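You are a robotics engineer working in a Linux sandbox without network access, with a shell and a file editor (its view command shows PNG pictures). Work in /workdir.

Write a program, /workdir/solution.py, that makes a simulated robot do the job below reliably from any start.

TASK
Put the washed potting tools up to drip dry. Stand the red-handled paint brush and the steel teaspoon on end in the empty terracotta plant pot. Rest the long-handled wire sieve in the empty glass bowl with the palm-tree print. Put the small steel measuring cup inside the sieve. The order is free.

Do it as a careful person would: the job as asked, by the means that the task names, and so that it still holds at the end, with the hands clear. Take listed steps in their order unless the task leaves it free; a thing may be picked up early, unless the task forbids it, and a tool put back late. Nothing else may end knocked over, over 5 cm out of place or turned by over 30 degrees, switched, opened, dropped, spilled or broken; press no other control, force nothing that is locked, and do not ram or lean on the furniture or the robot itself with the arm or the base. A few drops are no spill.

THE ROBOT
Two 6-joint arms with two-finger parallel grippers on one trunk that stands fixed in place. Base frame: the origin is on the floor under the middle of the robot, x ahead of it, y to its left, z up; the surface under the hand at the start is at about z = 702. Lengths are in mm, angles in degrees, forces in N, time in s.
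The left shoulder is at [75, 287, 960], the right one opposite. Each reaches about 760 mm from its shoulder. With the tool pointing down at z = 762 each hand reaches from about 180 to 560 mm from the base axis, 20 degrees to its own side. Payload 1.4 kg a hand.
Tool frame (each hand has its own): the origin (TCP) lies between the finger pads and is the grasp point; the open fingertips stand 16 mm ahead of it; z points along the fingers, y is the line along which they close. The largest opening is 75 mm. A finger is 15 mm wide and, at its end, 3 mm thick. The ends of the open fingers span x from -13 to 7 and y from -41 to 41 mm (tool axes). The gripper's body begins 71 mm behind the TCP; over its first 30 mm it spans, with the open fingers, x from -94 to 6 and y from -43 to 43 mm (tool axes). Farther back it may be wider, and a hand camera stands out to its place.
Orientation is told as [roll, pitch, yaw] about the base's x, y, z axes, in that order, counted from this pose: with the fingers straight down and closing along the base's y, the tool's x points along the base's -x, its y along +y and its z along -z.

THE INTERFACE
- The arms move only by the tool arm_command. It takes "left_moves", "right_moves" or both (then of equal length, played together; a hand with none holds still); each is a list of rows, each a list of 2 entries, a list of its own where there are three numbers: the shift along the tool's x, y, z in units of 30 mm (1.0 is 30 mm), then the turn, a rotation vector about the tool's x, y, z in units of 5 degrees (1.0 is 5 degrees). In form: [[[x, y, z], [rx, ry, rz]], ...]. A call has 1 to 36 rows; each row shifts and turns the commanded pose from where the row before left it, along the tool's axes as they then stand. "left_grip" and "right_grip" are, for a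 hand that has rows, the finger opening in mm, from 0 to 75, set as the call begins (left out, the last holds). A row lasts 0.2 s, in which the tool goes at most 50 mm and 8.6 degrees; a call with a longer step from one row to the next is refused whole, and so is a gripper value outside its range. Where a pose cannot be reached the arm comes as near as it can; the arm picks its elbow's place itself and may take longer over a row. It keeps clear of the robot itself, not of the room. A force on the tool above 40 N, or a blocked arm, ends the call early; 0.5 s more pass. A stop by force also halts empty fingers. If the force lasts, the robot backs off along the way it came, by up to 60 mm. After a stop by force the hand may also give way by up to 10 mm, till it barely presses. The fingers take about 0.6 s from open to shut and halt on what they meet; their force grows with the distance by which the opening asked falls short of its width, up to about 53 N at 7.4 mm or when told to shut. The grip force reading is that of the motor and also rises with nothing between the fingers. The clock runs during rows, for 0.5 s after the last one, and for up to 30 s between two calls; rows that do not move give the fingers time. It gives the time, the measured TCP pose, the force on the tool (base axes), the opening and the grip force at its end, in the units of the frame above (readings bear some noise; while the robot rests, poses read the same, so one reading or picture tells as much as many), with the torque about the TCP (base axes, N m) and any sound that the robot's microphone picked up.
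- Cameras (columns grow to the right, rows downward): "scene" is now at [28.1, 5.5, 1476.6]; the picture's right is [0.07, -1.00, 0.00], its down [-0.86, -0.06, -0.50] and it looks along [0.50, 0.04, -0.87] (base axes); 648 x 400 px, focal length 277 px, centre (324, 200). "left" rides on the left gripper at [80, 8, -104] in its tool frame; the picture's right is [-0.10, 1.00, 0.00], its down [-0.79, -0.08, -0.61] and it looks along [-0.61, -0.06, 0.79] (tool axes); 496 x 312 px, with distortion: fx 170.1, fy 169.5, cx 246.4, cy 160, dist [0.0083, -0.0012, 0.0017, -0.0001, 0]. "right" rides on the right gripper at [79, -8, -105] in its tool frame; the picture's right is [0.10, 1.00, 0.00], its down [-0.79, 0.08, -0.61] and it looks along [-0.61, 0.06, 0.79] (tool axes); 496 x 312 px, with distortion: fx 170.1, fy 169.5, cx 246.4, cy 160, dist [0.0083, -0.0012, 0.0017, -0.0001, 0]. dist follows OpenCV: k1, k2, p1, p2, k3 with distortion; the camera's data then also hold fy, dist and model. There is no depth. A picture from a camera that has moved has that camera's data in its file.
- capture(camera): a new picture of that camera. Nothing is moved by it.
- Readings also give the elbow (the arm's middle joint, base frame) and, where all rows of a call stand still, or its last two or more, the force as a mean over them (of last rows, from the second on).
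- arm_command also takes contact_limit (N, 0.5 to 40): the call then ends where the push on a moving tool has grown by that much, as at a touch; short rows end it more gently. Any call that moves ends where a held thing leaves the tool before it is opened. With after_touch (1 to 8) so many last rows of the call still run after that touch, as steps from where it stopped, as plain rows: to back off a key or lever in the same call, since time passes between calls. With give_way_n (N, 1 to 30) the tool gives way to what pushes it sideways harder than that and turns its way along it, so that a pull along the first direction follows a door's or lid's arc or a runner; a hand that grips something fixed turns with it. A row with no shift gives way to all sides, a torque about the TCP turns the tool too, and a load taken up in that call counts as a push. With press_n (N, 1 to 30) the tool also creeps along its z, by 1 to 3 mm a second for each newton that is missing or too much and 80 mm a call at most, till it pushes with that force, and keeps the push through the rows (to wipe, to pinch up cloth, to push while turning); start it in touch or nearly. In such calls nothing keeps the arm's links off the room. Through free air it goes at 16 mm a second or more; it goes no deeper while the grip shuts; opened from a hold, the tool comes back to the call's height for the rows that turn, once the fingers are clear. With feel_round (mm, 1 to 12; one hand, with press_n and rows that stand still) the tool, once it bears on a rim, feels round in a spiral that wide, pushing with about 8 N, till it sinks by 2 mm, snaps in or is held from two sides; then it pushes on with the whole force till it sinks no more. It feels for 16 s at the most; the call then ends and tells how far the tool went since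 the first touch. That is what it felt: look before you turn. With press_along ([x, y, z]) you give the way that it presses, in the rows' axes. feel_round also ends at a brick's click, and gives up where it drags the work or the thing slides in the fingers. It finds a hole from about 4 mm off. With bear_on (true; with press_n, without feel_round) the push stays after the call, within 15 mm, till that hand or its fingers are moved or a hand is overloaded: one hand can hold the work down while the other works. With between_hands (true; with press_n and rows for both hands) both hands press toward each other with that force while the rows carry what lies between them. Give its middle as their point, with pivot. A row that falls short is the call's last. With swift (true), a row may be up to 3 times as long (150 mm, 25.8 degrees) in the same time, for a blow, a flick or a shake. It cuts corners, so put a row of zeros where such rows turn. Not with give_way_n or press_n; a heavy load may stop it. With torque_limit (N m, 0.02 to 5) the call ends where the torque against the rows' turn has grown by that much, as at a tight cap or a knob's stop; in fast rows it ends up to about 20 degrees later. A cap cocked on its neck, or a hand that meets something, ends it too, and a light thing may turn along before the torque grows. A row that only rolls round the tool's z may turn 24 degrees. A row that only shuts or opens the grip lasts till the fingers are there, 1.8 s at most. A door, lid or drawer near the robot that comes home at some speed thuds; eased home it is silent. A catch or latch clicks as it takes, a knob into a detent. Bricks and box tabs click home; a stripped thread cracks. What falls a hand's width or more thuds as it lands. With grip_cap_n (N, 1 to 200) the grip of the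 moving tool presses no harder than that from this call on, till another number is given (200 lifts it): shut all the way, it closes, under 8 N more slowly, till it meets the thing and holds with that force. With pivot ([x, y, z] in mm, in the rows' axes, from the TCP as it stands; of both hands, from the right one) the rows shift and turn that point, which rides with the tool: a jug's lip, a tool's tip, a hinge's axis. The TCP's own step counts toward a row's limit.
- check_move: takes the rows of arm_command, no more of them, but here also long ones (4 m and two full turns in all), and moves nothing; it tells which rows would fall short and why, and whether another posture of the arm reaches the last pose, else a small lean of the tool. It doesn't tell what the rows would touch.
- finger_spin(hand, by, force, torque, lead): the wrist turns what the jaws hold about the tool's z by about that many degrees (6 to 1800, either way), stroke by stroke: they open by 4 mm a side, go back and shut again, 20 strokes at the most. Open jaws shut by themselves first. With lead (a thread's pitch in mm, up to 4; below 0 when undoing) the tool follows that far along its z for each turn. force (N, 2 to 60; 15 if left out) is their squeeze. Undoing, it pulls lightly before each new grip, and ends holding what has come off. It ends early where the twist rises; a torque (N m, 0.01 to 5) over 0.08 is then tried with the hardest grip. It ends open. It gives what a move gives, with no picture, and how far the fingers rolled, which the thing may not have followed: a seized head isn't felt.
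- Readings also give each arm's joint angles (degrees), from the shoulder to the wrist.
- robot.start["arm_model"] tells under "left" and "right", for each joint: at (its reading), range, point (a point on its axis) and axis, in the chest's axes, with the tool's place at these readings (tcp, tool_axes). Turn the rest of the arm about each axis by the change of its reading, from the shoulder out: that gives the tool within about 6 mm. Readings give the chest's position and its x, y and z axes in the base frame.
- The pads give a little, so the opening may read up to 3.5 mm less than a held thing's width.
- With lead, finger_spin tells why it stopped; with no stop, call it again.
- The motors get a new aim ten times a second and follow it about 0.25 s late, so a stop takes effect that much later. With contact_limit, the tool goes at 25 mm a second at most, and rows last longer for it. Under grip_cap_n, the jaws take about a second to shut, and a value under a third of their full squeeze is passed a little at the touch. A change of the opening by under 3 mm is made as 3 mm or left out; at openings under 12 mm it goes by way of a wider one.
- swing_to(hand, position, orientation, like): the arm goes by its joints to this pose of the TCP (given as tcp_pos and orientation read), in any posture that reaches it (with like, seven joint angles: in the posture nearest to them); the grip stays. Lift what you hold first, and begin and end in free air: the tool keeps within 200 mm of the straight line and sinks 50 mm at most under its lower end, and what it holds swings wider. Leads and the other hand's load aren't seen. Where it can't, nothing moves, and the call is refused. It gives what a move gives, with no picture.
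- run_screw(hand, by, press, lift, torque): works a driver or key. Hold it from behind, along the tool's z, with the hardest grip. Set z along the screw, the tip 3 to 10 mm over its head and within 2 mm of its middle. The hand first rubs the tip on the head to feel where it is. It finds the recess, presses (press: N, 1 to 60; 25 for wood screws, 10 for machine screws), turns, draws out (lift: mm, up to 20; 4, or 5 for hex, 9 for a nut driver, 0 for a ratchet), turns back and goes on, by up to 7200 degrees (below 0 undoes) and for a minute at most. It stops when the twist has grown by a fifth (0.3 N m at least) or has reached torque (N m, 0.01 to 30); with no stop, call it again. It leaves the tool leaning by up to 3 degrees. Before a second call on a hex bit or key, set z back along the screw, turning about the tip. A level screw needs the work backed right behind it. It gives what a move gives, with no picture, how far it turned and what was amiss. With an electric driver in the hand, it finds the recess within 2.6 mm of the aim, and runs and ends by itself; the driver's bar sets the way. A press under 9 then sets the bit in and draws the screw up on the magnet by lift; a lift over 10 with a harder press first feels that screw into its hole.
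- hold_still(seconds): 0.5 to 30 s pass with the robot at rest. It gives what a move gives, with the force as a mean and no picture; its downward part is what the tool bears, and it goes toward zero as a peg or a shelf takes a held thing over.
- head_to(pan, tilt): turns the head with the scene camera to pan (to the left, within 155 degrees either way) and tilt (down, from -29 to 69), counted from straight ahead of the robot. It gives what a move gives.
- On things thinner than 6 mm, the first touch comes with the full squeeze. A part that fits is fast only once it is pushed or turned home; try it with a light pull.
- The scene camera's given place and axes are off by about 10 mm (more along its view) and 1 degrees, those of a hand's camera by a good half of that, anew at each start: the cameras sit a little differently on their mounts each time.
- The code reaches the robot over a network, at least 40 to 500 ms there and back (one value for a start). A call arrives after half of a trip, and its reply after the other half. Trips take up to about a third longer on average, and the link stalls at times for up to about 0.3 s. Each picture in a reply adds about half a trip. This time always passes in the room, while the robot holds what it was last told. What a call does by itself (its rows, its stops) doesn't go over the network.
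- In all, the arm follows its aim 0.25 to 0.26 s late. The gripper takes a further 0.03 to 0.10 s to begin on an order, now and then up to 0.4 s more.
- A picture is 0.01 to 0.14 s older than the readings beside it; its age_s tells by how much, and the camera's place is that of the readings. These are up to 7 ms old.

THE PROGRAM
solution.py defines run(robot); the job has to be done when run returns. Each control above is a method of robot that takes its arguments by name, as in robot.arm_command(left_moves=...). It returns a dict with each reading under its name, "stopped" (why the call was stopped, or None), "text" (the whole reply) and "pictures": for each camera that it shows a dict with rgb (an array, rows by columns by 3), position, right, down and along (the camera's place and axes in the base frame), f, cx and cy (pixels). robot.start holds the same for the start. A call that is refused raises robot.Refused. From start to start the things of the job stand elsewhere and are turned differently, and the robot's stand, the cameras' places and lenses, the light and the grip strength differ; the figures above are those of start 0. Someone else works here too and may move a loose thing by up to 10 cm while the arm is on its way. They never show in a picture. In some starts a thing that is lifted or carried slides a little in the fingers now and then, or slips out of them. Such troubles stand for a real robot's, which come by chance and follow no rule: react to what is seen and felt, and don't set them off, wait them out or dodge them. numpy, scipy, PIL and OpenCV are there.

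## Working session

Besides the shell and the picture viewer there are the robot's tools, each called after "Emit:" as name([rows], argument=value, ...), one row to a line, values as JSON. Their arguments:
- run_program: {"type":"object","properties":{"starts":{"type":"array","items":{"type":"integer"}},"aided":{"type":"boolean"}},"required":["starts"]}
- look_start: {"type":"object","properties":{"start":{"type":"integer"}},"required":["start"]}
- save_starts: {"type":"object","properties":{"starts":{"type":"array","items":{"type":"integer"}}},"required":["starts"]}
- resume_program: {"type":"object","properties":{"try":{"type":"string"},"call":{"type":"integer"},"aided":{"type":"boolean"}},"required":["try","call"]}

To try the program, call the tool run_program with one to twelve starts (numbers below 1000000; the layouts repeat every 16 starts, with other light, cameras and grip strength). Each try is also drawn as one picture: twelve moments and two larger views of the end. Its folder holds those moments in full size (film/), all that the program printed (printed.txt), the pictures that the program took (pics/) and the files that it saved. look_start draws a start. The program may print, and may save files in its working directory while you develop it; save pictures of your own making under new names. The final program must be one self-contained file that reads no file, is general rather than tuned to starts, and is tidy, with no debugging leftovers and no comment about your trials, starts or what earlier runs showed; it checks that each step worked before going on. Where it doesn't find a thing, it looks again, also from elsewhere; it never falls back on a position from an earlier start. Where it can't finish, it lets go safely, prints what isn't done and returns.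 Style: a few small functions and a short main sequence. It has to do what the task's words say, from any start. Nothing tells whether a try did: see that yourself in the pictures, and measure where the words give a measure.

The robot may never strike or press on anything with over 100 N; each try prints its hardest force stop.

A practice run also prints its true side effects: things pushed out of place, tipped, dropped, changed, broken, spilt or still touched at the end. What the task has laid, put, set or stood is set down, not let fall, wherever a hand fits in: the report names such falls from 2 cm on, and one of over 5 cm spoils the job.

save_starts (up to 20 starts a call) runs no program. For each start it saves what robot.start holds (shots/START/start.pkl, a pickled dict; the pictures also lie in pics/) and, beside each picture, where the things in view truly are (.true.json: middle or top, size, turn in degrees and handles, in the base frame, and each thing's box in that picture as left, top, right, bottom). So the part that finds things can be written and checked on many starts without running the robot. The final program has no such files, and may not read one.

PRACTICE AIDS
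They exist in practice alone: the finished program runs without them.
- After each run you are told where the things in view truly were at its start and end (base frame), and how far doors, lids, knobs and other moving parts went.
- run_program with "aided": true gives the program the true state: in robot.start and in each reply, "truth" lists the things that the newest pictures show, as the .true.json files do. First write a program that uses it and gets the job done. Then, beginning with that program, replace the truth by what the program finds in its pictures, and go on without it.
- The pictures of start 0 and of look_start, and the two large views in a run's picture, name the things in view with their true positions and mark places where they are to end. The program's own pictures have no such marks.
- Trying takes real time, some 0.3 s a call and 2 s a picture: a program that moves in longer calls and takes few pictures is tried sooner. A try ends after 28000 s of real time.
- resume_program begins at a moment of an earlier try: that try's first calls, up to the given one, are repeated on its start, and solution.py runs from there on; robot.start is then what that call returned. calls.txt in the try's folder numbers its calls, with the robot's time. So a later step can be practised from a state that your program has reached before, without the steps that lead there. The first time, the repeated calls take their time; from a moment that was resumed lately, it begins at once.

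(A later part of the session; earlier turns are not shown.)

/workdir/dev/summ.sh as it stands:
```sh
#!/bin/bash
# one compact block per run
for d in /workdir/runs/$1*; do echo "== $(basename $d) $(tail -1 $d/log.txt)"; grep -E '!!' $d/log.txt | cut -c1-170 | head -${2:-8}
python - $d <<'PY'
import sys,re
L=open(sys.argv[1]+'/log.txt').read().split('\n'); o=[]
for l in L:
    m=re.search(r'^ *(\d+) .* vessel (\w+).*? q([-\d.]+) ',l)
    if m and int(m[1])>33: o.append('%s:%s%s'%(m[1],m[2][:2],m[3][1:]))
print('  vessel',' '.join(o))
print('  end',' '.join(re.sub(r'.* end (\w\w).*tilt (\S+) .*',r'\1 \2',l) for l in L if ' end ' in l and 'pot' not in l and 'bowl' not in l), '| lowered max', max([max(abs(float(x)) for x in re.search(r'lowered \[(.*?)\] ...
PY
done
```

```bash
cd /workdir && cat src/f_main.py; cat dev/hooks.py
```

```text
# ------------------------------------------------------------------ the job

# Spots on the table for the left hand to look at, each with the roll, lean and cant of the tool.
LOOKOUTS = [(400, 260, 70, 5, -10), (520, 260, 0, 25, 10), (450, 260, -75, 10, 0),
            (570, 30, -45, 22, -12), (450, 0, 25, 24, 12), (350, 0, 75, 0, -5)]
MOST_TRIES = 12
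SHIFTED = 25  # a thing that is found farther than this from its place has been moved
INSIDE = 60  # a thing that is nearer than this to its vessel's middle can only be in it


class Bench:
    """The robot, and what it knows of the table."""

    def __init__(self, robot):
        self.robot, self.things = robot, models()
        self.arms = [Arm(robot, hand) for hand in SIDE]
        self.head, self.clutter = None, np.zeros((0, 3))

    # Moving about

    def travel(self, arm, goal, height, load=None, hold=None):
        """Brings the tool over the goal, with hand and load at least so high over the table."""
        known = [thing.points() for thing in self.things if thing is not load and thing.pose is not None]
        body = gripper_skin(arm.width)
        if load:
            body = np.r_[body, moved(hold, load.skin[::3])]
        postures = route(arm.link, arm.q, goal, body, Relief(known + [self.clutter]), TABLE + height)
        arm.follow(postures, pace=0.6 if load else 1)

    def park(self, arm):
        if np.abs(arm.q - arm.PARKED).max() > 15:
            self.travel(arm, arm.link.true(arm.PARKED), 160)

    # Looking

    def overview(self):
        view = View(self.robot.capture(camera="scene")["pictures"]["scene"])
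        if self.head is not None:
            view.pose = view.given @ self.head
        for arm in self.arms:
            for body in arm.bodies():
                view.hide(body)
        return view

    def tour(self, arm, lookouts):
        """A view from each of the lookouts."""
        views = []
        for lookout in lookouts:
            with suppress(Stopped):
                self.travel(arm, arm.lookout(*lookout), 160)
            views.append(arm.look())
        self.park(arm)
        return views

    def survey(self):
        """Views of the whole table from the head and from both hands."""
        views = []
        for arm in self.arms:
            views += self.tour(arm, [((x, SIDE[arm.hand] * y, TABLE + 30), *manner) for x, y, *manner in LOOKOUTS])
        return [self.overview()] + views

    def get_ready(self):
        """Calibrates the arms and cameras and finds the things."""
        self.robot.head_to(pan=0, tilt=57)
        views = self.survey()
        head, matches = calibrate(views, {arm.hand: arm.link for arm in self.arms})
        if np.median(matches) < 20:
            raise Stopped("the views of the table do not agree")
        for thing in self.things:
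            thing.pose, quality = search_table(thing, views)
            thing.in_doubt = quality < thing.least
        clutter = find_clutter(views)
        known = cKDTree(np.concatenate([thing.points()[:, :2] for thing in self.things]))
        self.head, self.clutter = head, clutter[known.query(clutter[:, :2])[0] > 25]

    def sighting(self, form, views, *region):
        """The quality (0 if it isn't credible) of a model's best fit on the table, the model and its pose."""
        found, quality = search_table(form, views, *region)
        room = form.off_vessel(found) > INSIDE and not Relief([self.clutter]).buries(moved(found, form.skin))
        return quality * (room and quality > form.least), form, found

    def locate(self, thing, views, *region):
        """Finds a thing on the table, in its vessel or else fallen over; tells whether it was seen."""
        (quality, form, found), done = self.sighting(thing.upright, views, *region), False
        if thing.done or thing.off_vessel(thing.pose) < 150:
            inside, quality_inside = search_vessel(form, views)
            if quality_inside > max(quality, 0.13):
                quality, found, done = quality_inside, inside, True
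        if form.fallen and not (quality or thing.done):
            fits = [self.sighting(fallen, views, *region) for fallen in form.fallen]
            quality, form, found = max(fits, key=lambda fit: fit[0])
        if quality:
            self.things[self.things.index(thing)] = form
            form.pose, form.done, form.tries, form.in_doubt, form.lost = found, done, thing.tries, False, False
        return quality > 0

    def inspect(self, doubted):
        """Looks closely at where a thing was, and all over the table if it is not there."""
        spot = (doubted.points().min(0) + doubted.points().max(0)) / 2
        arm = min(self.arms, key=lambda arm: length(spot - arm.link.points[0]))
        lean = np.clip((length((spot - arm.link.points[0])[:2]) - 380) / 7, 0, 25)
        views = self.tour(arm, [(spot, roll, lean, -roll / 6) for roll in (60, 0, -60)])
        views.insert(0, self.overview())
        nearby = [thing for thing in self.things if thing is doubted or length((place(thing.pose) - spot)[:2]) < 90]
        seen = [thing for thing in nearby if self.locate(thing, views, place(thing.pose), 160)]
        if doubted not in seen and not doubted.done and not self.locate(doubted, self.survey()):
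            doubted.done = doubted.off_vessel(doubted.pose) < INSIDE  # let go in there, and nowhere else now
            doubted.lost = not doubted.done
        doubted.in_doubt = False

    def track(self, thing, views):
        """Follows a thing that may have been shifted; gives how far, and infinity if it is gone."""
        found, quality = nudge(thing, views, thing.pose)
        elsewhere, quality_there = search_level(thing, views, thing.pose, 130)
        if quality_there > 1.3 * max(quality, thing.least):
            found, quality = elsewhere, quality_there
        if quality > thing.least:
            shift, thing.pose = length(moved(found, thing.skin) - thing.points()).max(), found
        else:
            shift = np.inf if missing(thing, views) else 0
        thing.in_doubt |= shift > SHIFTED
        return shift

    def watch(self, views, *excepted):
        """Follows those things on the table that do not show where they were."""
        for thing in self.things:
            if not (thing.done or thing.lost or thing in excepted) and missing(thing, views[:1]):
                self.track(thing, views)

    def take_stock(self):
        """With the hands out of the way, makes sure where everything is."""
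        for arm in self.arms:
            self.park(arm)
        if self.head is None:
            self.get_ready()
        view = self.overview()
        for thing in self.things:
            thing.in_doubt |= not thing.lost and missing(thing, [view])
        for thing in reversed(self.things):
            if thing.in_doubt:
                self.inspect(thing)

    # Handling

    def planner(self, thing):
        return Planner(thing, self.things, Relief([self.clutter]))

    def plan(self, thing):
        """The pose to bring a thing to, the grasp, the arm, and whether that pose is in its vessel.
        It is first set down somewhere handier if no grasp suits both its place and its vessel."""
        planner = self.planner(thing)
        way = direct = (np.inf,) if thing.toppled else planner.move(self.arms, planner.goals())
        if direct[0] > 7:
            spots = planner.spots() if thing.toppled else planner.layovers([arm.link for arm in self.arms])
            way = min(direct, planner.move(self.arms, spots), key=lambda way: way[0])
        return (*way[1:], way is direct) if way[0] < planner.NO_WAY else None

    def reach_for(self, arm, thing, grasp):
        """Brings the open fingers round the thing, after a look from close by."""
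        arm.grip(thing.opening)
        self.travel(arm, raised(thing.pose @ grasp, 60), 50)
        views = [self.overview(), arm.look()]
        self.watch(views, thing)
        if self.track(thing, views) > SHIFTED or self.planner(thing).blocked(thing.pose @ grasp):
            raise Stopped("things are not where they were")
        arm.lower_to(raised(thing.pose @ grasp, -thing.dip))

    def take(self, arm, thing, grasp):
        """Shuts the fingers on the thing; gives its pose in the tool's frame."""
        arm.grip(0)
        gone = self.track(thing, [self.overview(), arm.look()]) == np.inf
        hold = inverse(arm.tool()) @ thing.pose
        miss = place(hold @ grasp)
        if arm.width < thing.widths[0] and length(miss) < SHIFTED and not gone:
            thing.dip += 3  # the fingers have shut above it
        if gone or length(miss) > SHIFTED or not thing.widths[0] < arm.width < thing.widths[1]:
            raise Stopped(f"the fingers did not take the {thing.name} properly")
        return pose(-miss[1] * Y) @ hold

    def draw_out(self, arm, thing, hold):
        """If something hangs over the held thing, first brings it out sideways, just off the table."""
        planner = self.planner(thing)
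        if planner.solid.crowding(thing.points()) > 3:
            cost, aside, _ = planner.cheapest(arm.link, planner.asides(), (inverse(hold)[None], [0]))
            if cost < planner.NO_WAY:
                arm.creep(np.array([raised(arm.tool(), 6), aside @ inverse(hold)]))
                thing.pose = raised(aside, -6)

    def look_round(self, arm, thing, hold):
        """Gives how a held thing lies in the hand now, and how far its vessel has been shifted."""
        arm.slipped = arm.width < min(1.5, thing.widths[0])
        if arm.slipped:
            raise Stopped(f"the {thing.name} is no longer in the hand")
        views = [self.overview(), arm.look()]
        found, _ = in_hand(thing, views, arm.tool(), hold)
        for view in views:
            view.hide(moved(found, thing.skin), 5)
        self.watch(views, thing, thing.vessel)
        return inverse(arm.tool()) @ found, self.track(thing.vessel, views)

    def aim(self, arm, thing, hold, goal, final):
        """Of the poses like the goal, the one that suits the thing's hold best, if any does."""
        planner = self.planner(thing)
        poses, cost = planner.goals() if final else planner.spots()
        change = inverse(goal) @ poses
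        choices = planner.loosened(poses, cost + length(turn_of(change)) / 20 + length(place(change)) / 50)
        cost, best, _ = planner.cheapest(arm.link, choices, (inverse(hold)[None], [0]))
        if final and cost >= planner.NO_WAY:
            raise Stopped(f"the {thing.vessel.name} is out of reach with this hold")
        return best if cost < planner.NO_WAY else goal

    def line_up(self, arm, thing, hold, goal, final):
        """Carries the thing over its goal and aims anew till little changes; gives hold and goal."""
        for _ in range(4):
            tool = goal @ inverse(hold)
            self.travel(arm, tool, 30, thing, hold)
            hold, shift = self.look_round(arm, thing, hold)
            if final and shift == np.inf:
                raise Stopped(f"the {thing.vessel.name} is not where it was")
            goal = self.aim(arm, thing, hold, goal, final)
            change = inverse(tool) @ goal @ inverse(hold)
            if length(place(change)) < SHIFTED and length(turn_of(change)) < 10:
                break
        self.travel(arm, goal @ inverse(hold), 30, thing, hold)
        return hold, goal

    def put(self, arm, thing, hold, goal, final):
        """Lifts the thing and lowers it onto its goal; once more if the vessel has gone meanwhile."""
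        self.travel(arm, raised(arm.tool(), 50), 30, thing, hold)
        hold, _ = self.look_round(arm, thing, hold)
        for _ in range(2):
            hold, goal = self.line_up(arm, thing, hold, goal, final)
            arm.lower_to(goal @ inverse(hold))
            view = self.overview()
            view.hide(moved(goal, thing.skin), 5)
            if not (final and missing(thing.vessel, [view])):
                break

    def put_or_return(self, arm, thing, hold, goal, final):
        """Puts the held thing down; if that fails, on the table near where it came from."""
        try:
            self.draw_out(arm, thing, hold)
            self.put(arm, thing, hold, goal, final)
        except Stopped:
            for _ in range(2):
                with suppress(Stopped):
                    if not arm.slipped:
                        self.put(arm, thing, hold, thing.pose, final=False)
                    break
            raise
        finally:
            below = pose((place(arm.tool() @ hold) - place(thing.pose)) * [1, 1, 0]) @ thing.pose
            thing.pose = below if arm.slipped else arm.tool() @ hold

    def put_away(self, thing, goal, grasp, arm, final):
        """Moves a thing once; taking stock afterwards shows where it has ended."""
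        thing.tries += 1
        try:
            self.reach_for(arm, thing, grasp)
            self.put_or_return(arm, thing, self.take(arm, thing, grasp), goal, final)
        except Stopped:
            thing.distrust(grasp)
            raise
        finally:
            thing.in_doubt = True
            arm.let_go(thing.opening)

    def left_over(self):
        return [thing for thing in self.things if thing.vessel and (thing.lost or not thing.done)]

    def next_move(self):
        """The first utensil that can be moved now and the plan for it, if there is one."""
        for thing in self.left_over():
            vessel_ready = not thing.vessel.lost and thing.vessel not in self.left_over()
            if (vessel_ready or thing.toppled) and not thing.lost and thing.tries < MOST_TRIES:
                plan = self.plan(thing)
                if plan:
                    return thing, *plan

    def seek_lost(self):
        """Looks all over the table once more for what was not found; tells whether any turned up."""
        lost = [thing for thing in self.things if thing.lost]
        views = lost and self.survey()
        return any([self.locate(thing, views) for thing in lost])


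def run(robot):
    bench = Bench(robot)
    for _ in range(4 * MOST_TRIES):
        try:
            bench.take_stock()
            move = bench.next_move()
            if move:
                bench.put_away(*move)
            elif not bench.seek_lost():
                break
        except Stopped as reason:
            print(f"A step failed: {reason}")
    for thing in bench.left_over():
        print(f"Not done: the {thing.name} is not seen in the {thing.vessel.name}.")


# ================= development hooks
import pickle, time
LOG = open('log.txt', 'w')
STATE = dict(n=0, truth={}, t0=time.process_time(), sim=0, pics=[])
TRUE = {'brush': 'paint brush', 'plant pot': 'clay plant pot', 'teaspoon': 'teaspoon', 'measuring cup': 'measuring cup', 'sieve': 'sieve', 'glass bowl': 'medium palm-print bowl'}
np.set_printoptions(precision=1, suppress=True, linewidth=220)
def log(*a):
    print('%3d %5.1f' % (STATE['n'], STATE['sim']), *a, file=LOG, flush=True)
class Spy:
    def __init__(self, r):
        self.r, self.start, self.Refused = r, r.start, r.Refused
    def __getattr__(self, k):
        def call(**kw):
            rep = getattr(self.r, k)(**kw); STATE['n'] += 1; STATE['sim'] = rep.get('time_s', STATE['sim'])
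            for t in rep.get('truth') or []:
                old = STATE['truth'].get(t['name']); STATE['truth'][t['name']] = t; th = STATE.get('thing')
                if old and 'tumbler' not in t['name'] and length(np.subtract(old['centre'], t['centre'])) > 6 and not (th and TRUE[th.name] == t['name']):
                    log('!! moved', t['name'], old['centre'], '->', t['centre'], 'tcps', np.round(rep.get('left_tcp_pos', 0)), np.round(rep.get('right_tcp_pos', 0)))
            STATE['last'] = rep
            if rep.get('stopped') or 'sound' in rep.get('text', '') or 'out of reach' in rep.get('text', ''): log('!!', k, str(rep.get('stopped'))[:90], [l[:100] for l in rep['text'].split('\n') if 'sound' in l or 'reach' in l])
            return rep
        return call
def wrap(owner, name, after):
    f = owner[name] if isinstance(owner, dict) else getattr(owner, name)
    def g(*a, **k):
        r = f(*a, **k); after(r, *a, **k); return r
    if isinstance(owner, dict): owner[name] = g
    else: setattr(owner, name, g)
def _view(r, v, picture, *a): v.rgb = np.asarray(picture['rgb']); v.n = STATE['n']
wrap(View, '__init__', _view)
def brief(T): return '%s r%s' % (place(T), turn_of(T))
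def versus(th, P):
    t = STATE['truth'].get(TRUE[th.name]); lo, hi = th.skin.min(0), th.skin.max(0)
    mid = moved(P, ((lo + hi) / 2)[None])[0]; tilt = np.degrees(np.arccos(np.clip(P[2, 2], -1, 1)))
    s = 'mid %s yaw %.0f tilt %.0f' % (mid, heading(P[:3, 0]), tilt)
    return s + (' TRUE d%s yaw %s tilt %s foot %s' % (mid - t['centre'] - STATE.get('gauge', 0), t['yaw'], t['tilt'], t['foot_top_z']) if t else '')
def crop(v, th, P, size=260):
    pts = np.concatenate([p.mean(1) for _, p in th.edges]); c = np.array(v.pixels(v.local(moved(P, pts)))).T
    lo, hi = np.maximum(c.min(0), 0), np.minimum(c.max(0), v.rgb.shape[1::-1]); mid = (lo + hi) / 2; k = size / max((hi - lo).max() * 1.3, 110)
    A = np.array([[k, 0, size / 2 - k * mid[0]], [0, k, size / 2 - k * mid[1]]])
    im = cv2.warpAffine(v.rgb, A, (size, size), flags=cv2.INTER_CUBIC)
    for x, y in (c @ A[:, :2].T + A[:, 2])[::2]: cv2.circle(im, (int(np.clip(x, -999, 999) * 8), int(np.clip(y, -999, 999) * 8)), 7, (0, 255, 255), -1, cv2.LINE_AA, 3)
    return im
DEPTH = [0]
def nest(name, after):
    f = globals()[name]
    def g(*a, **k):
        DEPTH[0] += 1; r = f(*a, **k); DEPTH[0] -= 1
        if not DEPTH[0]: after(r, *a, **k)
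        return r
    globals()[name] = g
def fitted(label):
    def after(r, th, views, *a):
        if label == 'level' and STATE.get('near') is not None and length(place(r[0]) - place(STATE['near'])) < 5: return
        if label == 'nudge': STATE['near'] = r[0]
        if r[0] is None: return log(label, th.name, 'None q%.2f' % r[1])
        each = ' '.join('%.2f/%.2f' % (s[0] / max(n[0], .01), n[0]) for s, n in (agreement(th, r[0][None], [v]) for v in views[:4]))
        log(label, th.name, 'q%.2f' % r[1], '(%s)' % each, versus(th, r[0]))
        if label == 'hand': log('    hold change', brief(inverse(a[0]) @ r[0] @ inverse(a[1])))
        if len(views) < 6 and label in ('hand', 'nudge', 'vessel'):
            for v in (views[:2] if len(views) < 3 else views[1:3]):
                im = crop(v, th, r[0]); cv2.putText(im, '%d %s %.2f' % (v.n, label, r[1]), (3, 14), 0, .5, (255, 255, 0), 1, cv2.LINE_AA); STATE['pics'].append(im)
        FITS.append((label, th.name, r, [keep(v) for v in views], a, dict(STATE['truth'])))
    return after
FITS, VIEWS = [], {}
def keep(v):
    d = {k: x for k, x in vars(v).items() if k != 'cues'}; d['open'] = np.isfinite(v.cues['red'])
    VIEWS.setdefault(v.n, d['rgb']); d['rgb'] = VIEWS[v.n]; d['open'] = np.packbits(d['open']); return d
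for n, l in (('search_table', 'table'), ('nudge', 'nudge'), ('in_hand', 'hand'), ('search_vessel', 'vessel'), ('search_level', 'level')): nest(n, fitted(l))
def _missing(r, th, views):
    s, n = agreement(th, th.pose[None], views)
    if r: log('!! missing', th.name, '%.2f/%.2f' % (s[0] / n[0], n[0]))
wrap(globals(), 'missing', _missing)
def _cal(r, views, links): log('cal', r[1], *[l.errors[:9] for l in links.values()])
wrap(globals(), 'calibrate', _cal)
def _move(r, self, arms, poses):
    STATE['thing'] = self.thing; g = r[2]; log('plan', self.thing.name, r[3].hand, 'cost %.1f' % r[0], 'grasp x%.0f tilt %.0f cant %.0f cam %+.0f' % (g[0, 3], np.degrees(np.arcsin(g[0, 2])), np.degrees(np.arcsin(g[1, 2])), g[0, 0]), 'q', r[3].link.solve(self.thing.pose @ g)[0].round(), '->', r[3].link.solve(r[1] @ g)[0].round(), place(r[1]))
wrap(Planner, 'move', _move)
def _aim(r, b, arm, th, hold, goal, final): log('aim', final, brief(inverse(goal) @ r), 'at', place(r), 'spare %.1f' % arm.link.solve(r @ inverse(hold))[1])
wrap(Bench, 'aim', _aim)
def _track(r, b, th, views): log('!! shift' if r > 25 else 'shift', th.name, '%.0f' % r)
wrap(Bench, 'track', _track)
def held(arm):
    th = STATE.get('thing'); t = th and STATE['truth'].get(TRUE[th.name])
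    if not t or arm.width > th.widths[1] + 5: return ''
    return 'w%.1f in tool %s' % (arm.width, moved(inverse(arm.tool()), (np.array(t['centre']) + STATE.get('gauge', 0))[None])[0])
def _follow(r, arm, postures, pace=1, **k):
    F = np.array(STATE['last'][arm.hand + '_wrist_force'])
    if held(arm) or abs(F).max() > 8: log('      .', 'lag %.1f' % abs(arm.sent - arm.q).max(), 'z %.0f' % place(arm.tool())[2], 'F', F.round(), held(arm))
def _ready(r, b):
    d = [moved(t.pose, ((t.skin.min(0) + t.skin.max(0)) / 2)[None])[0] - STATE['truth'][TRUE[t.name]]['centre'] for t in b.things if t.name in ('teaspoon', 'brush', 'measuring cup') and TRUE[t.name] in STATE['truth']]
    if d: STATE['gauge'] = np.median(d, 0) * [1, 1, 0]; log('gauge', STATE['gauge'])
wrap(Bench, 'get_ready', _ready)
wrap(Arm, 'follow', _follow)
def _lower(r, arm, goal): log('lowered', place(arm.tool()) - place(goal), turn_of(inverse(goal) @ arm.tool()))
wrap(Arm, 'lower_to', _lower)
def _grip(r, arm, o): log('grip', o, '->', arm.width, STATE['last'][arm.hand + '_grasp_force'], 'F', np.array(STATE['last'][arm.hand + '_wrist_force']), held(arm))
wrap(Arm, 'grip', _grip)
_run = run
def run(robot):
    try:
        _run(Spy(robot))
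    finally:
        for k, n in TRUE.items():
            t = STATE['truth'].get(n)
            if t: log('end', k, t['centre'], 'tilt', t['tilt'], t['foot_top_z'])
        log('cpu %.0f' % (time.process_time() - STATE['t0'])); p = STATE['pics']
        if p:
            p = p + [p[0] * 0] * (-len(p) % 6)
            cv2.imwrite('fits.jpg', np.vstack([np.hstack(p[i:i + 6]) for i in range(0, len(p), 6)])[..., ::-1])
        pickle.dump((FITS, {k: v for k, v in robot.start.items() if k != 'pictures'}), open('fits.pkl', 'wb'))
```

Emit:
run_program(starts=[61,62,63,64,65,66,67,68,69,75], aided=true)

```text
start 61: the program ran to its end; ended at 814 s after 304 calls; force stops 0; side effects: none; picture: runs/021_start61/film.png
truly, at the start (base frame, mm): paint brush middle [406.0, -220.0, 710.0], turned 65.0 degrees; clay plant pot middle [582.0, -267.0, 759.0], turned 10.0 degrees; teaspoon middle [480.0, 38.0, 709.0], turned -102.0 degrees; sieve middle [550.0, 230.0, 748.0], turned 0.0 degrees; medium palm-print bowl middle [620.0, 0.0, 742.0], turned -90.0 degrees; measuring cup middle [380.0, 8.0, 728.0], turned -90.0 degrees
truly, at the end (base frame, mm): paint brush middle [619.0, -260.0, 808.0], turned -166.0 degrees; clay plant pot middle [582.0, -267.0, 759.0], turned 10.0 degrees; teaspoon middle [605.0, -239.0, 777.0], turned -131.0 degrees; sieve middle [566.0, 33.0, 776.0], turned 148.0 degrees; medium palm-print bowl middle [620.0, 0.0, 742.0], turned -90.0 degrees; measuring cup middle [578.0, -20.0, 774.0], turned -149.0 degrees; flour scoop middle [370.0, -500.0, 723.0], turned -90.0 degrees; wooden spoon middle [470.0, -500.0, 710.0], turned -90.0 degrees; small nursery pot middle [380.0, -730.0, 744.0], turned -90.0 degrees
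truly, parts that move: left table drawer slides from 0 (shut) to 300 (open) mm: 0 at the start, 0 to 0 on the way, 0 at the end; right table drawer slides from 0 (shut) to 300 (open) mm: 0 at the start, 0 to 0 on the way, 0 at the end; kitchen scale tare button slides from 0 (shut) to 2 (open) mm: -0 at the start, -0 to -0 on the way, -0 at the end
A step failed: stopped in row 5 (right hand): the held thing left the tool; the commanded pose is now the measured one

start 62: the program ran to its end; ended at 604 s after 253 calls; force stops 0; side effects: none; picture: runs/021_start62/film.png
truly, at the start (base frame, mm): paint brush middle [351.0, -162.0, 710.0], turned 102.0 degrees; clay plant pot middle [487.0, -125.0, 759.0], turned -91.0 degrees; teaspoon middle [420.0, 70.0, 709.0], turned -90.0 degrees; sieve middle [392.0, 349.0, 748.0], turned 79.0 degrees; medium palm-print bowl middle [570.0, 50.0, 742.0], turned -90.0 degrees; measuring cup middle [323.0, 59.0, 728.0], turned -68.0 degrees; flour scoop middle [320.0, -450.0, 723.0], turned -90.0 degrees; wooden spoon middle [420.0, -450.0, 710.0], turned -90.0 degrees; small nursery pot middle [330.0, -680.0, 744.0], turned -90.0 degrees; kitchen scale tare button middle [549.0, -480.0, 721.0], slid to -0.0 (shut 0.0, open 2.0); left table drawer middle [455.0, 207.0, 597.0], slid to 0.0 (shut 0.0, open 300.0); measuring jug middle [600.0, -650.0, 774.0], turned -70.0 degrees; right table drawer middle [455.0, -388.0, 597.0], slid to 0.0 (shut 0.0, open 300.0)
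truly, at the end (base frame, mm): paint brush middle [522.0, -131.0, 808.0], turned 168.0 degrees; clay plant pot middle [487.0, -125.0, 759.0], turned -91.0 degrees; sieve middle [557.0, 112.0, 777.0], turned 99.0 degrees; medium palm-print bowl middle [570.0, 50.0, 742.0], turned -90.0 degrees; measuring cup middle [618.0, 25.0, 777.0], turned -26.0 degrees; flour scoop middle [320.0, -450.0, 723.0], turned -90.0 degrees; small nursery pot middle [330.0, -680.0, 744.0], turned -90.0 degrees; wooden spoon middle [420.0, -450.0, 710.0], turned -90.0 degrees; kitchen scale tare button middle [549.0, -480.0, 721.0], slid to -0.0 (shut 0.0, open 2.0)
truly, parts that move: kitchen scale tare button slides from 0 (shut) to 2 (open) mm: -0 at the start, -0 to -0 on the way, -0 at the end; left table drawer slides from 0 (shut) to 300 (open) mm: 0 at the start, 0 to 0 on the way, 0 at the end; right table drawer slides from 0 (shut) to 300 (open) mm: 0 at the start, 0 to 0 on the way, 0 at the end

start 63: the program ran to its end; ended at 406 s after 175 calls; force stops 0; side effects: none; picture: runs/021_start63/film.png
truly, at the start (base frame, mm): paint brush middle [256.0, -255.0, 710.0], turned 106.0 degrees; clay plant pot middle [417.0, -243.0, 759.0], turned 95.0 degrees; teaspoon middle [370.0, 20.0, 709.0], turned -90.0 degrees; sieve middle [339.0, 299.0, 748.0], turned 123.0 degrees; medium palm-print bowl middle [520.0, 0.0, 742.0], turned -90.0 degrees; measuring cup middle [280.0, 8.0, 728.0], turned -90.0 degrees; left table drawer middle [405.0, 157.0, 597.0], slid to 0.0 (shut 0.0, open 300.0)
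truly, at the end (base frame, mm): paint brush middle [447.0, -265.0, 808.0], turned 148.0 degrees; clay plant pot middle [417.0, -243.0, 759.0], turned 95.0 degrees; teaspoon middle [446.0, -253.0, 775.0], turned 157.0 degrees; sieve middle [467.0, 34.0, 777.0], turned 147.0 degrees; medium palm-print bowl middle [520.0, 0.0, 742.0], turned -90.0 degrees; measuring cup middle [475.0, -28.0, 775.0], turned -149.0 degrees; flour scoop middle [270.0, -500.0, 723.0], turned -90.0 degrees; wooden spoon middle [370.0, -500.0, 710.0], turned -90.0 degrees; small nursery pot middle [280.0, -730.0, 744.0], turned -90.0 degrees; kitchen scale tare button middle [499.0, -530.0, 721.0], slid to -0.0 (shut 0.0, open 2.0); plain glass tumbler middle [565.0, 475.0, 745.0], turned -20.0 degrees; right table drawer middle [405.0, -438.0, 597.0], slid to 0.0 (shut 0.0, open 300.0)
truly, parts that move: left table drawer slides from 0 (shut) to 300 (open) mm: 0 at the start, 0 to 0 on the way, 0 at the end; kitchen scale tare button slides from 0 (shut) to 2 (open) mm: -0 at the start, -0 to -0 on the way, -0 at the end; right table drawer slides from 0 (shut) to 300 (open) mm: 0 at the start, 0 to 0 on the way, 0 at the end

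start 64: the program ran to its end; ended at 541 s after 233 calls; force stops 0; side effects: none; picture: runs/021_start64/film.png
truly, at the start (base frame, mm): paint brush middle [303.0, -252.0, 710.0], turned -88.0 degrees; clay plant pot middle [480.0, -293.0, 759.0], turned -70.0 degrees; teaspoon middle [378.0, -4.0, 709.0], turned 84.0 degrees; sieve middle [388.0, 296.0, 748.0], turned 99.0 degrees; medium palm-print bowl middle [520.0, -50.0, 742.0], turned -90.0 degrees; measuring cup middle [272.0, -10.0, 728.0], turned 68.0 degrees; left table drawer middle [405.0, 107.0, 597.0], slid to 0.0 (shut 0.0, open 300.0)
truly, at the end (base frame, mm): paint brush middle [505.0, -264.0, 807.0], turned -127.0 degrees; clay plant pot middle [480.0, -293.0, 759.0], turned -70.0 degrees; teaspoon middle [495.0, -263.0, 776.0], turned -111.0 degrees; sieve middle [470.0, -12.0, 776.0], turned 141.0 degrees; medium palm-print bowl middle [520.0, -50.0, 742.0], turned -90.0 degrees; measuring cup middle [568.0, -25.0, 777.0], turned 28.0 degrees; flour scoop middle [270.0, -550.0, 723.0], turned -90.0 degrees; wooden spoon middle [370.0, -550.0, 710.0], turned -90.0 degrees; small nursery pot middle [280.0, -780.0, 744.0], turned -90.0 degrees
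truly, parts that move: left table drawer slides from 0 (shut) to 300 (open) mm: 0 at the start, 0 to 0 on the way, 0 at the end; kitchen scale tare button slides from 0 (shut) to 2 (open) mm: -0 at the start, -0 to -0 on the way, -0 at the end; right table drawer slides from 0 (shut) to 300 (open) mm: 0 at the start, 0 to 0 on the way, 0 at the end

start 65: the program ran to its end; ended at 519 s after 220 calls; force stops 0; side effects: none; picture: runs/021_start65/film.png
truly, at the start (base frame, mm): paint brush middle [340.0, -254.0, 710.0], turned 110.0 degrees; clay plant pot middle [497.0, -283.0, 759.0], turned 5.0 degrees; teaspoon middle [447.0, -49.0, 709.0], turned 85.0 degrees; sieve middle [389.0, 197.0, 748.0], turned -171.0 degrees; medium palm-print bowl middle [570.0, -50.0, 742.0], turned -90.0 degrees; measuring cup middle [302.0, -24.0, 728.0], turned -83.0 degrees; left table drawer middle [455.0, 107.0, 597.0], slid to 0.0 (shut 0.0, open 300.0)
truly, at the end (base frame, mm): paint brush middle [518.0, -251.0, 805.0], turned -124.0 degrees; clay plant pot middle [497.0, -283.0, 759.0], turned 5.0 degrees; teaspoon middle [527.0, -307.0, 778.0], turned 114.0 degrees; sieve middle [520.0, -11.0, 776.0], turned 140.0 degrees; medium palm-print bowl middle [570.0, -50.0, 742.0], turned -90.0 degrees; measuring cup middle [523.0, -72.0, 777.0], turned -157.0 degrees; flour scoop middle [320.0, -550.0, 723.0], turned -90.0 degrees; wooden spoon middle [420.0, -550.0, 710.0], turned -90.0 degrees; small nursery pot middle [330.0, -780.0, 744.0], turned -90.0 degrees
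truly, parts that move: left table drawer slides from 0 (shut) to 300 (open) mm: 0 at the start, 0 to 0 on the way, 0 at the end; right table drawer slides from 0 (shut) to 300 (open) mm: 0 at the start, 0 to 0 on the way, 0 at the end; kitchen scale tare button slides from 0 (shut) to 2 (open) mm: -0 at the start, -0 to -0 on the way, -0 at the end

start 66: the program ran to its end; ended at 685 s after 263 calls; force stops 0; side effects: none; picture: runs/021_start66/film.png
truly, at the start (base frame, mm): paint brush middle [271.0, -174.0, 710.0], turned 95.0 degrees; clay plant pot middle [470.0, -159.0, 759.0], turned 115.0 degrees; teaspoon middle [375.0, 99.0, 709.0], turned 92.0 degrees; sieve middle [450.0, 280.0, 748.0], turned 0.0 degrees; medium palm-print bowl middle [520.0, 50.0, 742.0], turned -90.0 degrees; measuring cup middle [280.0, 58.0, 728.0], turned -90.0 degrees; left table drawer middle [405.0, 207.0, 597.0], slid to 0.0 (shut 0.0, open 300.0)
truly, at the end (base frame, mm): paint brush middle [491.0, -125.0, 810.0], turned -122.0 degrees; clay plant pot middle [469.0, -160.0, 759.0], turned 113.0 degrees; teaspoon middle [485.0, -196.0, 778.0], turned 138.0 degrees; sieve middle [515.0, 112.0, 775.0], turned 93.0 degrees; medium palm-print bowl middle [520.0, 50.0, 742.0], turned -90.0 degrees; measuring cup middle [481.0, 14.0, 780.0], turned -141.0 degrees; flour scoop middle [270.0, -450.0, 723.0], turned -90.0 degrees; small nursery pot middle [280.0, -680.0, 744.0], turned -90.0 degrees; wooden spoon middle [370.0, -450.0, 710.0], turned -90.0 degrees; kitchen scale tare button middle [499.0, -480.0, 721.0], slid to -0.0 (shut 0.0, open 2.0); measuring jug middle [550.0, -650.0, 774.0], turned -70.0 degrees; plain glass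 tumbler middle [565.0, 525.0, 745.0], turned -20.0 degrees
truly, parts that move: left table drawer slides from 0 (shut) to 300 (open) mm: 0 at the start, 0 to 0 on the way, 0 at the end; kitchen scale tare button slides from 0 (shut) to 2 (open) mm: -0 at the start, -0 to -0 on the way, -0 at the end; right table drawer slides from 0 (shut) to 300 (open) mm: 0 at the start, 0 to 0 on the way, 0 at the end
A step failed: things are not where they were

start 67: the program ran to its end; ended at 753 s after 311 calls; force stops 0; side effects: none; picture: runs/021_start67/film.png
truly, at the start (base frame, mm): paint brush middle [368.0, -189.0, 710.0], turned -121.0 degrees; clay plant pot middle [559.0, -240.0, 759.0], turned -162.0 degrees; teaspoon middle [470.0, 20.0, 709.0], turned -90.0 degrees; sieve middle [468.0, 224.0, 748.0], turned -1.0 degrees; medium palm-print bowl middle [620.0, 0.0, 742.0], turned -90.0 degrees; measuring cup middle [341.0, 34.0, 728.0], turned -85.0 degrees
truly, at the end (base frame, mm): paint brush middle [592.0, -252.0, 808.0], turned 159.0 degrees; clay plant pot middle [559.0, -240.0, 759.0], turned -162.0 degrees; teaspoon middle [587.0, -252.0, 775.0], turned 149.0 degrees; sieve middle [577.0, -45.0, 774.0], turned -135.0 degrees; medium palm-print bowl middle [620.0, 0.0, 742.0], turned -90.0 degrees; measuring cup middle [570.0, 1.0, 773.0], turned -173.0 degrees; flour scoop middle [370.0, -500.0, 723.0], turned -90.0 degrees; wooden spoon middle [470.0, -500.0, 710.0], turned -90.0 degrees; small nursery pot middle [380.0, -730.0, 744.0], turned -90.0 degrees
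truly, parts that move: left table drawer slides from 0 (shut) to 300 (open) mm: 0 at the start, 0 to 0 on the way, 0 at the end; right table drawer slides from 0 (shut) to 300 (open) mm: 0 at the start, 0 to 0 on the way, 0 at the end; kitchen scale tare button slides from 0 (shut) to 2 (open) mm: -0 at the start, -0 to -0 on the way, -0 at the end
A step failed: the fingers did not take the teaspoon properly

start 68: the program ran to its end; ended at 488 s after 180 calls; force stops 0; side effects: none; picture: runs/021_start68/film.png
truly, at the start (base frame, mm): paint brush middle [340.0, -209.0, 710.0], turned -63.0 degrees; clay plant pot middle [527.0, -208.0, 759.0], turned -143.0 degrees; teaspoon middle [430.0, 33.0, 709.0], turned 81.0 degrees; sieve middle [500.0, 230.0, 748.0], turned 0.0 degrees; medium palm-print bowl middle [570.0, 0.0, 742.0], turned -90.0 degrees; measuring cup middle [304.0, 27.0, 728.0], turned -70.0 degrees; left table drawer middle [455.0, 157.0, 597.0], slid to 0.0 (shut 0.0, open 300.0)
truly, at the end (base frame, mm): paint brush middle [561.0, -221.0, 808.0], turned 154.0 degrees; clay plant pot middle [526.0, -207.0, 759.0], turned -141.0 degrees; teaspoon middle [545.0, -230.0, 774.0], turned 127.0 degrees; sieve middle [515.0, -29.0, 775.0], turned -154.0 degrees; medium palm-print bowl middle [570.0, 0.0, 742.0], turned -90.0 degrees; measuring cup middle [525.0, -28.0, 773.0], turned -157.0 degrees; flour scoop middle [320.0, -500.0, 723.0], turned -90.0 degrees; wooden spoon middle [420.0, -500.0, 710.0], turned -90.0 degrees; small nursery pot middle [330.0, -730.0, 744.0], turned -90.0 degrees; kitchen scale tare button middle [549.0, -530.0, 721.0], slid to -0.0 (shut 0.0, open 2.0)
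truly, parts that move: left table drawer slides from 0 (shut) to 300 (open) mm: 0 at the start, 0 to 0 on the way, 0 at the end; kitchen scale tare button slides from 0 (shut) to 2 (open) mm: -0 at the start, -0 to -0 on the way, -0 at the end; right table drawer slides from 0 (shut) to 300 (open) mm: 0 at the start, 0 to 0 on the way, 0 at the end

start 69: the program ran to its end; ended at 558 s after 222 calls; force stops 0; side effects: none; picture: runs/021_start69/film.png
truly, at the start (base frame, mm): paint brush middle [433.0, -215.0, 710.0], turned -103.0 degrees; clay plant pot middle [646.0, -289.0, 759.0], turned -172.0 degrees; teaspoon middle [519.0, -17.0, 709.0], turned 103.0 degrees; sieve middle [504.0, 245.0, 748.0], turned -5.0 degrees; medium palm-print bowl middle [670.0, 0.0, 742.0], turned -90.0 degrees; measuring cup middle [389.0, 17.0, 728.0], turned -86.0 degrees; flour scoop middle [420.0, -500.0, 723.0], turned -90.0 degrees; wooden spoon middle [520.0, -500.0, 710.0], turned -90.0 degrees; small nursery pot middle [430.0, -730.0, 744.0], turned -90.0 degrees
truly, at the end (base frame, mm): paint brush middle [682.0, -289.0, 807.0], turned -180.0 degrees; clay plant pot middle [646.0, -289.0, 759.0], turned -172.0 degrees; teaspoon middle [678.0, -293.0, 775.0], turned 158.0 degrees; sieve middle [652.0, 60.0, 776.0], turned 108.0 degrees; medium palm-print bowl middle [670.0, 0.0, 742.0], turned -90.0 degrees; measuring cup middle [629.0, -30.0, 775.0], turned -146.0 degrees; flour scoop middle [420.0, -500.0, 723.0], turned -90.0 degrees; wooden spoon middle [520.0, -500.0, 710.0], turned -90.0 degrees; small nursery pot middle [430.0, -730.0, 744.0], turned -90.0 degrees
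truly, parts that move: left table drawer slides from 0 (shut) to 300 (open) mm: 0 at the start, 0 to 0 on the way, 0 at the end; right table drawer slides from 0 (shut) to 300 (open) mm: 0 at the start, 0 to 0 on the way, 0 at the end; kitchen scale tare button slides from 0 (shut) to 2 (open) mm: -0 at the start, -0 to -0 on the way, -0 at the end

start 75: the program ran to its end; ended at 806 s after 292 calls; force stops 0; side effects: none; picture: runs/021_start75/film.png
truly, at the start (base frame, mm): paint brush middle [333.0, -210.0, 710.0], turned 99.0 degrees; clay plant pot middle [484.0, -273.0, 759.0], turned 5.0 degrees; teaspoon middle [371.0, 65.0, 709.0], turned 78.0 degrees; sieve middle [367.0, 334.0, 748.0], turned -91.0 degrees; medium palm-print bowl middle [520.0, 0.0, 742.0], turned -90.0 degrees; measuring cup middle [280.0, 8.0, 728.0], turned -90.0 degrees; left table drawer middle [405.0, 157.0, 597.0], slid to 0.0 (shut 0.0, open 300.0)
truly, at the end (base frame, mm): paint brush middle [516.0, -293.0, 806.0], turned 149.0 degrees; clay plant pot middle [483.0, -274.0, 759.0], turned 3.0 degrees; teaspoon middle [511.0, -301.0, 777.0], turned 132.0 degrees; sieve middle [467.0, 35.0, 777.0], turned 145.0 degrees; medium palm-print bowl middle [520.0, 0.0, 742.0], turned -90.0 degrees; measuring cup middle [517.0, 60.0, 775.0], turned 90.0 degrees; flour scoop middle [270.0, -500.0, 723.0], turned -90.0 degrees; wooden spoon middle [370.0, -500.0, 710.0], turned -90.0 degrees; small nursery pot middle [280.0, -730.0, 744.0], turned -90.0 degrees; kitchen scale tare button middle [499.0, -530.0, 721.0], slid to -0.0 (shut 0.0, open 2.0); plain glass tumbler middle [565.0, 475.0, 745.0], turned -20.0 degrees
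truly, parts that move: left table drawer slides from 0 (shut) to 300 (open) mm: 0 at the start, 0 to 0 on the way, 0 at the end; kitchen scale tare button slides from 0 (shut) to 2 (open) mm: -0 at the start, -0 to -0 on the way, -0 at the end; right table drawer slides from 0 (shut) to 300 (open) mm: 0 at the start, 0 to 0 on the way, 0 at the end
```

```bash
cd /workdir && dev/summ.sh 021 10; for d in runs/021*; do echo $d; cat $d/printed.txt; done
```

```text
== 021_start61 304 812.8 cpu 92
 35 144.6 !! moved sieve [550.0, 230.0, 748.0] -> [508.0, 271.0, 741.0] tcps [478.  44. 825.] [ 208. -476.  999.]
 62 201.4 !! missing sieve 0.01/1.00
106 317.4 !! missing teaspoon -0.02/1.00
142 398.7 !! missing sieve -0.00/1.00
177 478.9 !! missing teaspoon 0.11/1.00
205 555.9 !! arm_command stopped in row 5 (right hand): the held thing left the tool; the commanded pose is now the []
209 568.4 !! missing teaspoon 0.10/1.00
252 675.9 !! missing teaspoon 0.09/1.00
252 675.9 !! missing measuring cup 0.03/1.00
296 790.2 !! missing teaspoon 0.06/1.00
  vessel 114:te.17 185:si.30 193:te.18 225:te.17 260:si.27 260:me.22 268:te.19 304:te.14 304:br.37
  end br 59 te 74 me 12 si 3 | lowered max 4.0 | F max 11.0
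== 021_start62 253 603.4 cpu 93
174 422.9 !! missing sieve 0.01/1.00
196 468.8 !! missing glass bowl 0.02/0.56
196 468.8 !! shift glass bowl 26
199 477.6 !! missing glass bowl -0.06/0.64
245 581.8 !! missing teaspoon 0.05/1.00
  vessel 147:te.24 182:si.29 217:si.32 217:me.27 253:te.18 253:br.42
  end br 60 te 69 me 15 si 5 | lowered max 2.6 | F max 11.0
== 021_start63 175 405.8 cpu 73
132 310.7 !! missing measuring cup 0.05/1.00
167 387.4 !! missing teaspoon 0.04/1.00
  vessel 69:te.18 104:si.35 140:si.34 140:me.27 175:te.15 175:br.43
  end br 60 te 69 me 14 si 3 | lowered max 9.7 | F max 17.0
== 021_start64 233 540.5 cpu 94
103 257.1 !! missing teaspoon 0.04/1.00
138 324.4 !! missing teaspoon 0.07/1.00
181 421.2 !! missing measuring cup 0.03/1.00
217 499.3 !! missing measuring cup 0.09/1.00
217 499.3 !! missing brush -0.00/1.00
  vessel 111:te.16 146:si.35 154:te.18 189:si.32 189:me.22 225:te.14 225:br.34 233:si.33 233:me.23
  end br 59 te 71 me 17 si 4 | lowered max 4.4 | F max 12.0
== 021_start65 220 518.5 cpu 75
 61 165.5 !! missing teaspoon 0.03/1.00
125 306.6 !! missing teaspoon 0.09/1.00
125 306.6 !! missing sieve 0.02/1.00
168 399.8 !! missing teaspoon 0.06/1.00
168 399.8 !! missing measuring cup 0.09/1.00
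212 499.4 !! missing teaspoon 0.02/1.00
212 499.4 !! missing brush -0.01/1.00
  vessel 69:te.13 98:te.14 133:si.21 141:te.11 176:si.21 176:me.22 184:te.11 220:te.16 220:br.28
  end br 59 te 80 me 17 si 4 | lowered max 6.4 | F max 11.0
== 021_start66 263 684.0 cpu 81
 62 183.1 !! missing teaspoon -0.02/1.00
110 291.6 !! missing glass bowl -0.01/0.59
110 291.6 !! shift glass bowl 35
137 341.6 !! missing measuring cup 0.04/1.00
186 487.9 !! shift brush 103
226 578.9 !! missing brush 0.01/1.00
  vessel 70:te.16 106:si.33 145:si.26 145:me.24 153:si.25 153:me.23 198:br.07 234:te.26 234:br.38
  end br 63 te 78 me 20 si 4 | lowered max 9.1 | F max 9.0
== 021_start67 311 752.5 cpu 101
 80 232.4 !! shift teaspoon 84
194 488.4 !! missing sieve 0.03/1.00
219 543.2 !! shift glass bowl 26
229 563.8 !! missing sieve -0.05/1.00
303 731.5 !! missing teaspoon -0.01/1.00
303 731.5 !! missing brush 0.06/1.00
  vessel 165:te.27 237:si.33 275:si.24 275:me.17 311:te.16 311:br.36
  end br 61 te 69 me 12 si 2 | lowered max 11.7 | F max 12.0
== 021_start68 180 487.1 cpu 68
 62 193.7 !! missing teaspoon 0.04/1.00
 99 282.3 !! missing sieve -0.02/1.00
135 369.1 !! missing measuring cup 0.03/1.00
172 465.1 !! missing teaspoon 0.08/1.00
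172 465.1 !! missing brush 0.05/1.00
  vessel 70:te.19 107:si.33 143:si.31 143:me.22 180:te.13 180:br.36
  end br 60 te 69 me 11 si 4 | lowered max 4.6 | F max 14.0
== 021_start69 222 557.6 cpu 77
 61 183.0 !! missing teaspoon 0.10/1.00
135 340.7 !! missing glass bowl 0.05/1.00
135 340.7 !! missing sieve -0.00/1.00
170 424.7 !! missing measuring cup -0.02/1.00
206 514.1 !! missing teaspoon 0.03/1.00
206 514.1 !! missing brush -0.02/1.00
  vessel 69:te.29 143:si.30 178:si.21 178:me.20 214:te.13 214:br.31 222:te.12 222:br.30
  end br 60 te 70 me 15 si 3 | lowered max 4.3 | F max 12.0
== 021_start75 292 805.6 cpu 91
 62 193.8 !! missing teaspoon -0.03/1.00
127 358.9 !! missing teaspoon 0.06/1.00
147 421.0 !! missing glass bowl 0.08/0.63
147 421.0 !! shift glass bowl 44
161 453.0 !! missing glass bowl 0.02/0.65
161 453.0 !! missing glass bowl 0.01/0.71
161 453.0 !! shift glass bowl inf
164 458.4 !! missing glass bowl 0.02/0.51
164 458.4 !! shift glass bowl 29
174 480.1 !! missing teaspoon 0.05/1.00
  vessel 70:te.13 99:te.17 135:si.38 143:te.17 182:si.36 182:me.26 190:te.16 198:si.36 198:me.27 263:te.13 263:br.38
  end br 59 te 76 me 13 si 4 | lowered max 5.3 | F max 14.0
runs/021_start61
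A step failed: stopped in row 5 (right hand): the held thing left the tool; the commanded pose is now the measured one
runs/021_start62
runs/021_start63
runs/021_start64
runs/021_start65
runs/021_start66
A step failed: things are not where they were
runs/021_start67
A step failed: the fingers did not take the teaspoon properly
runs/021_start68
runs/021_start69
runs/021_start75
```

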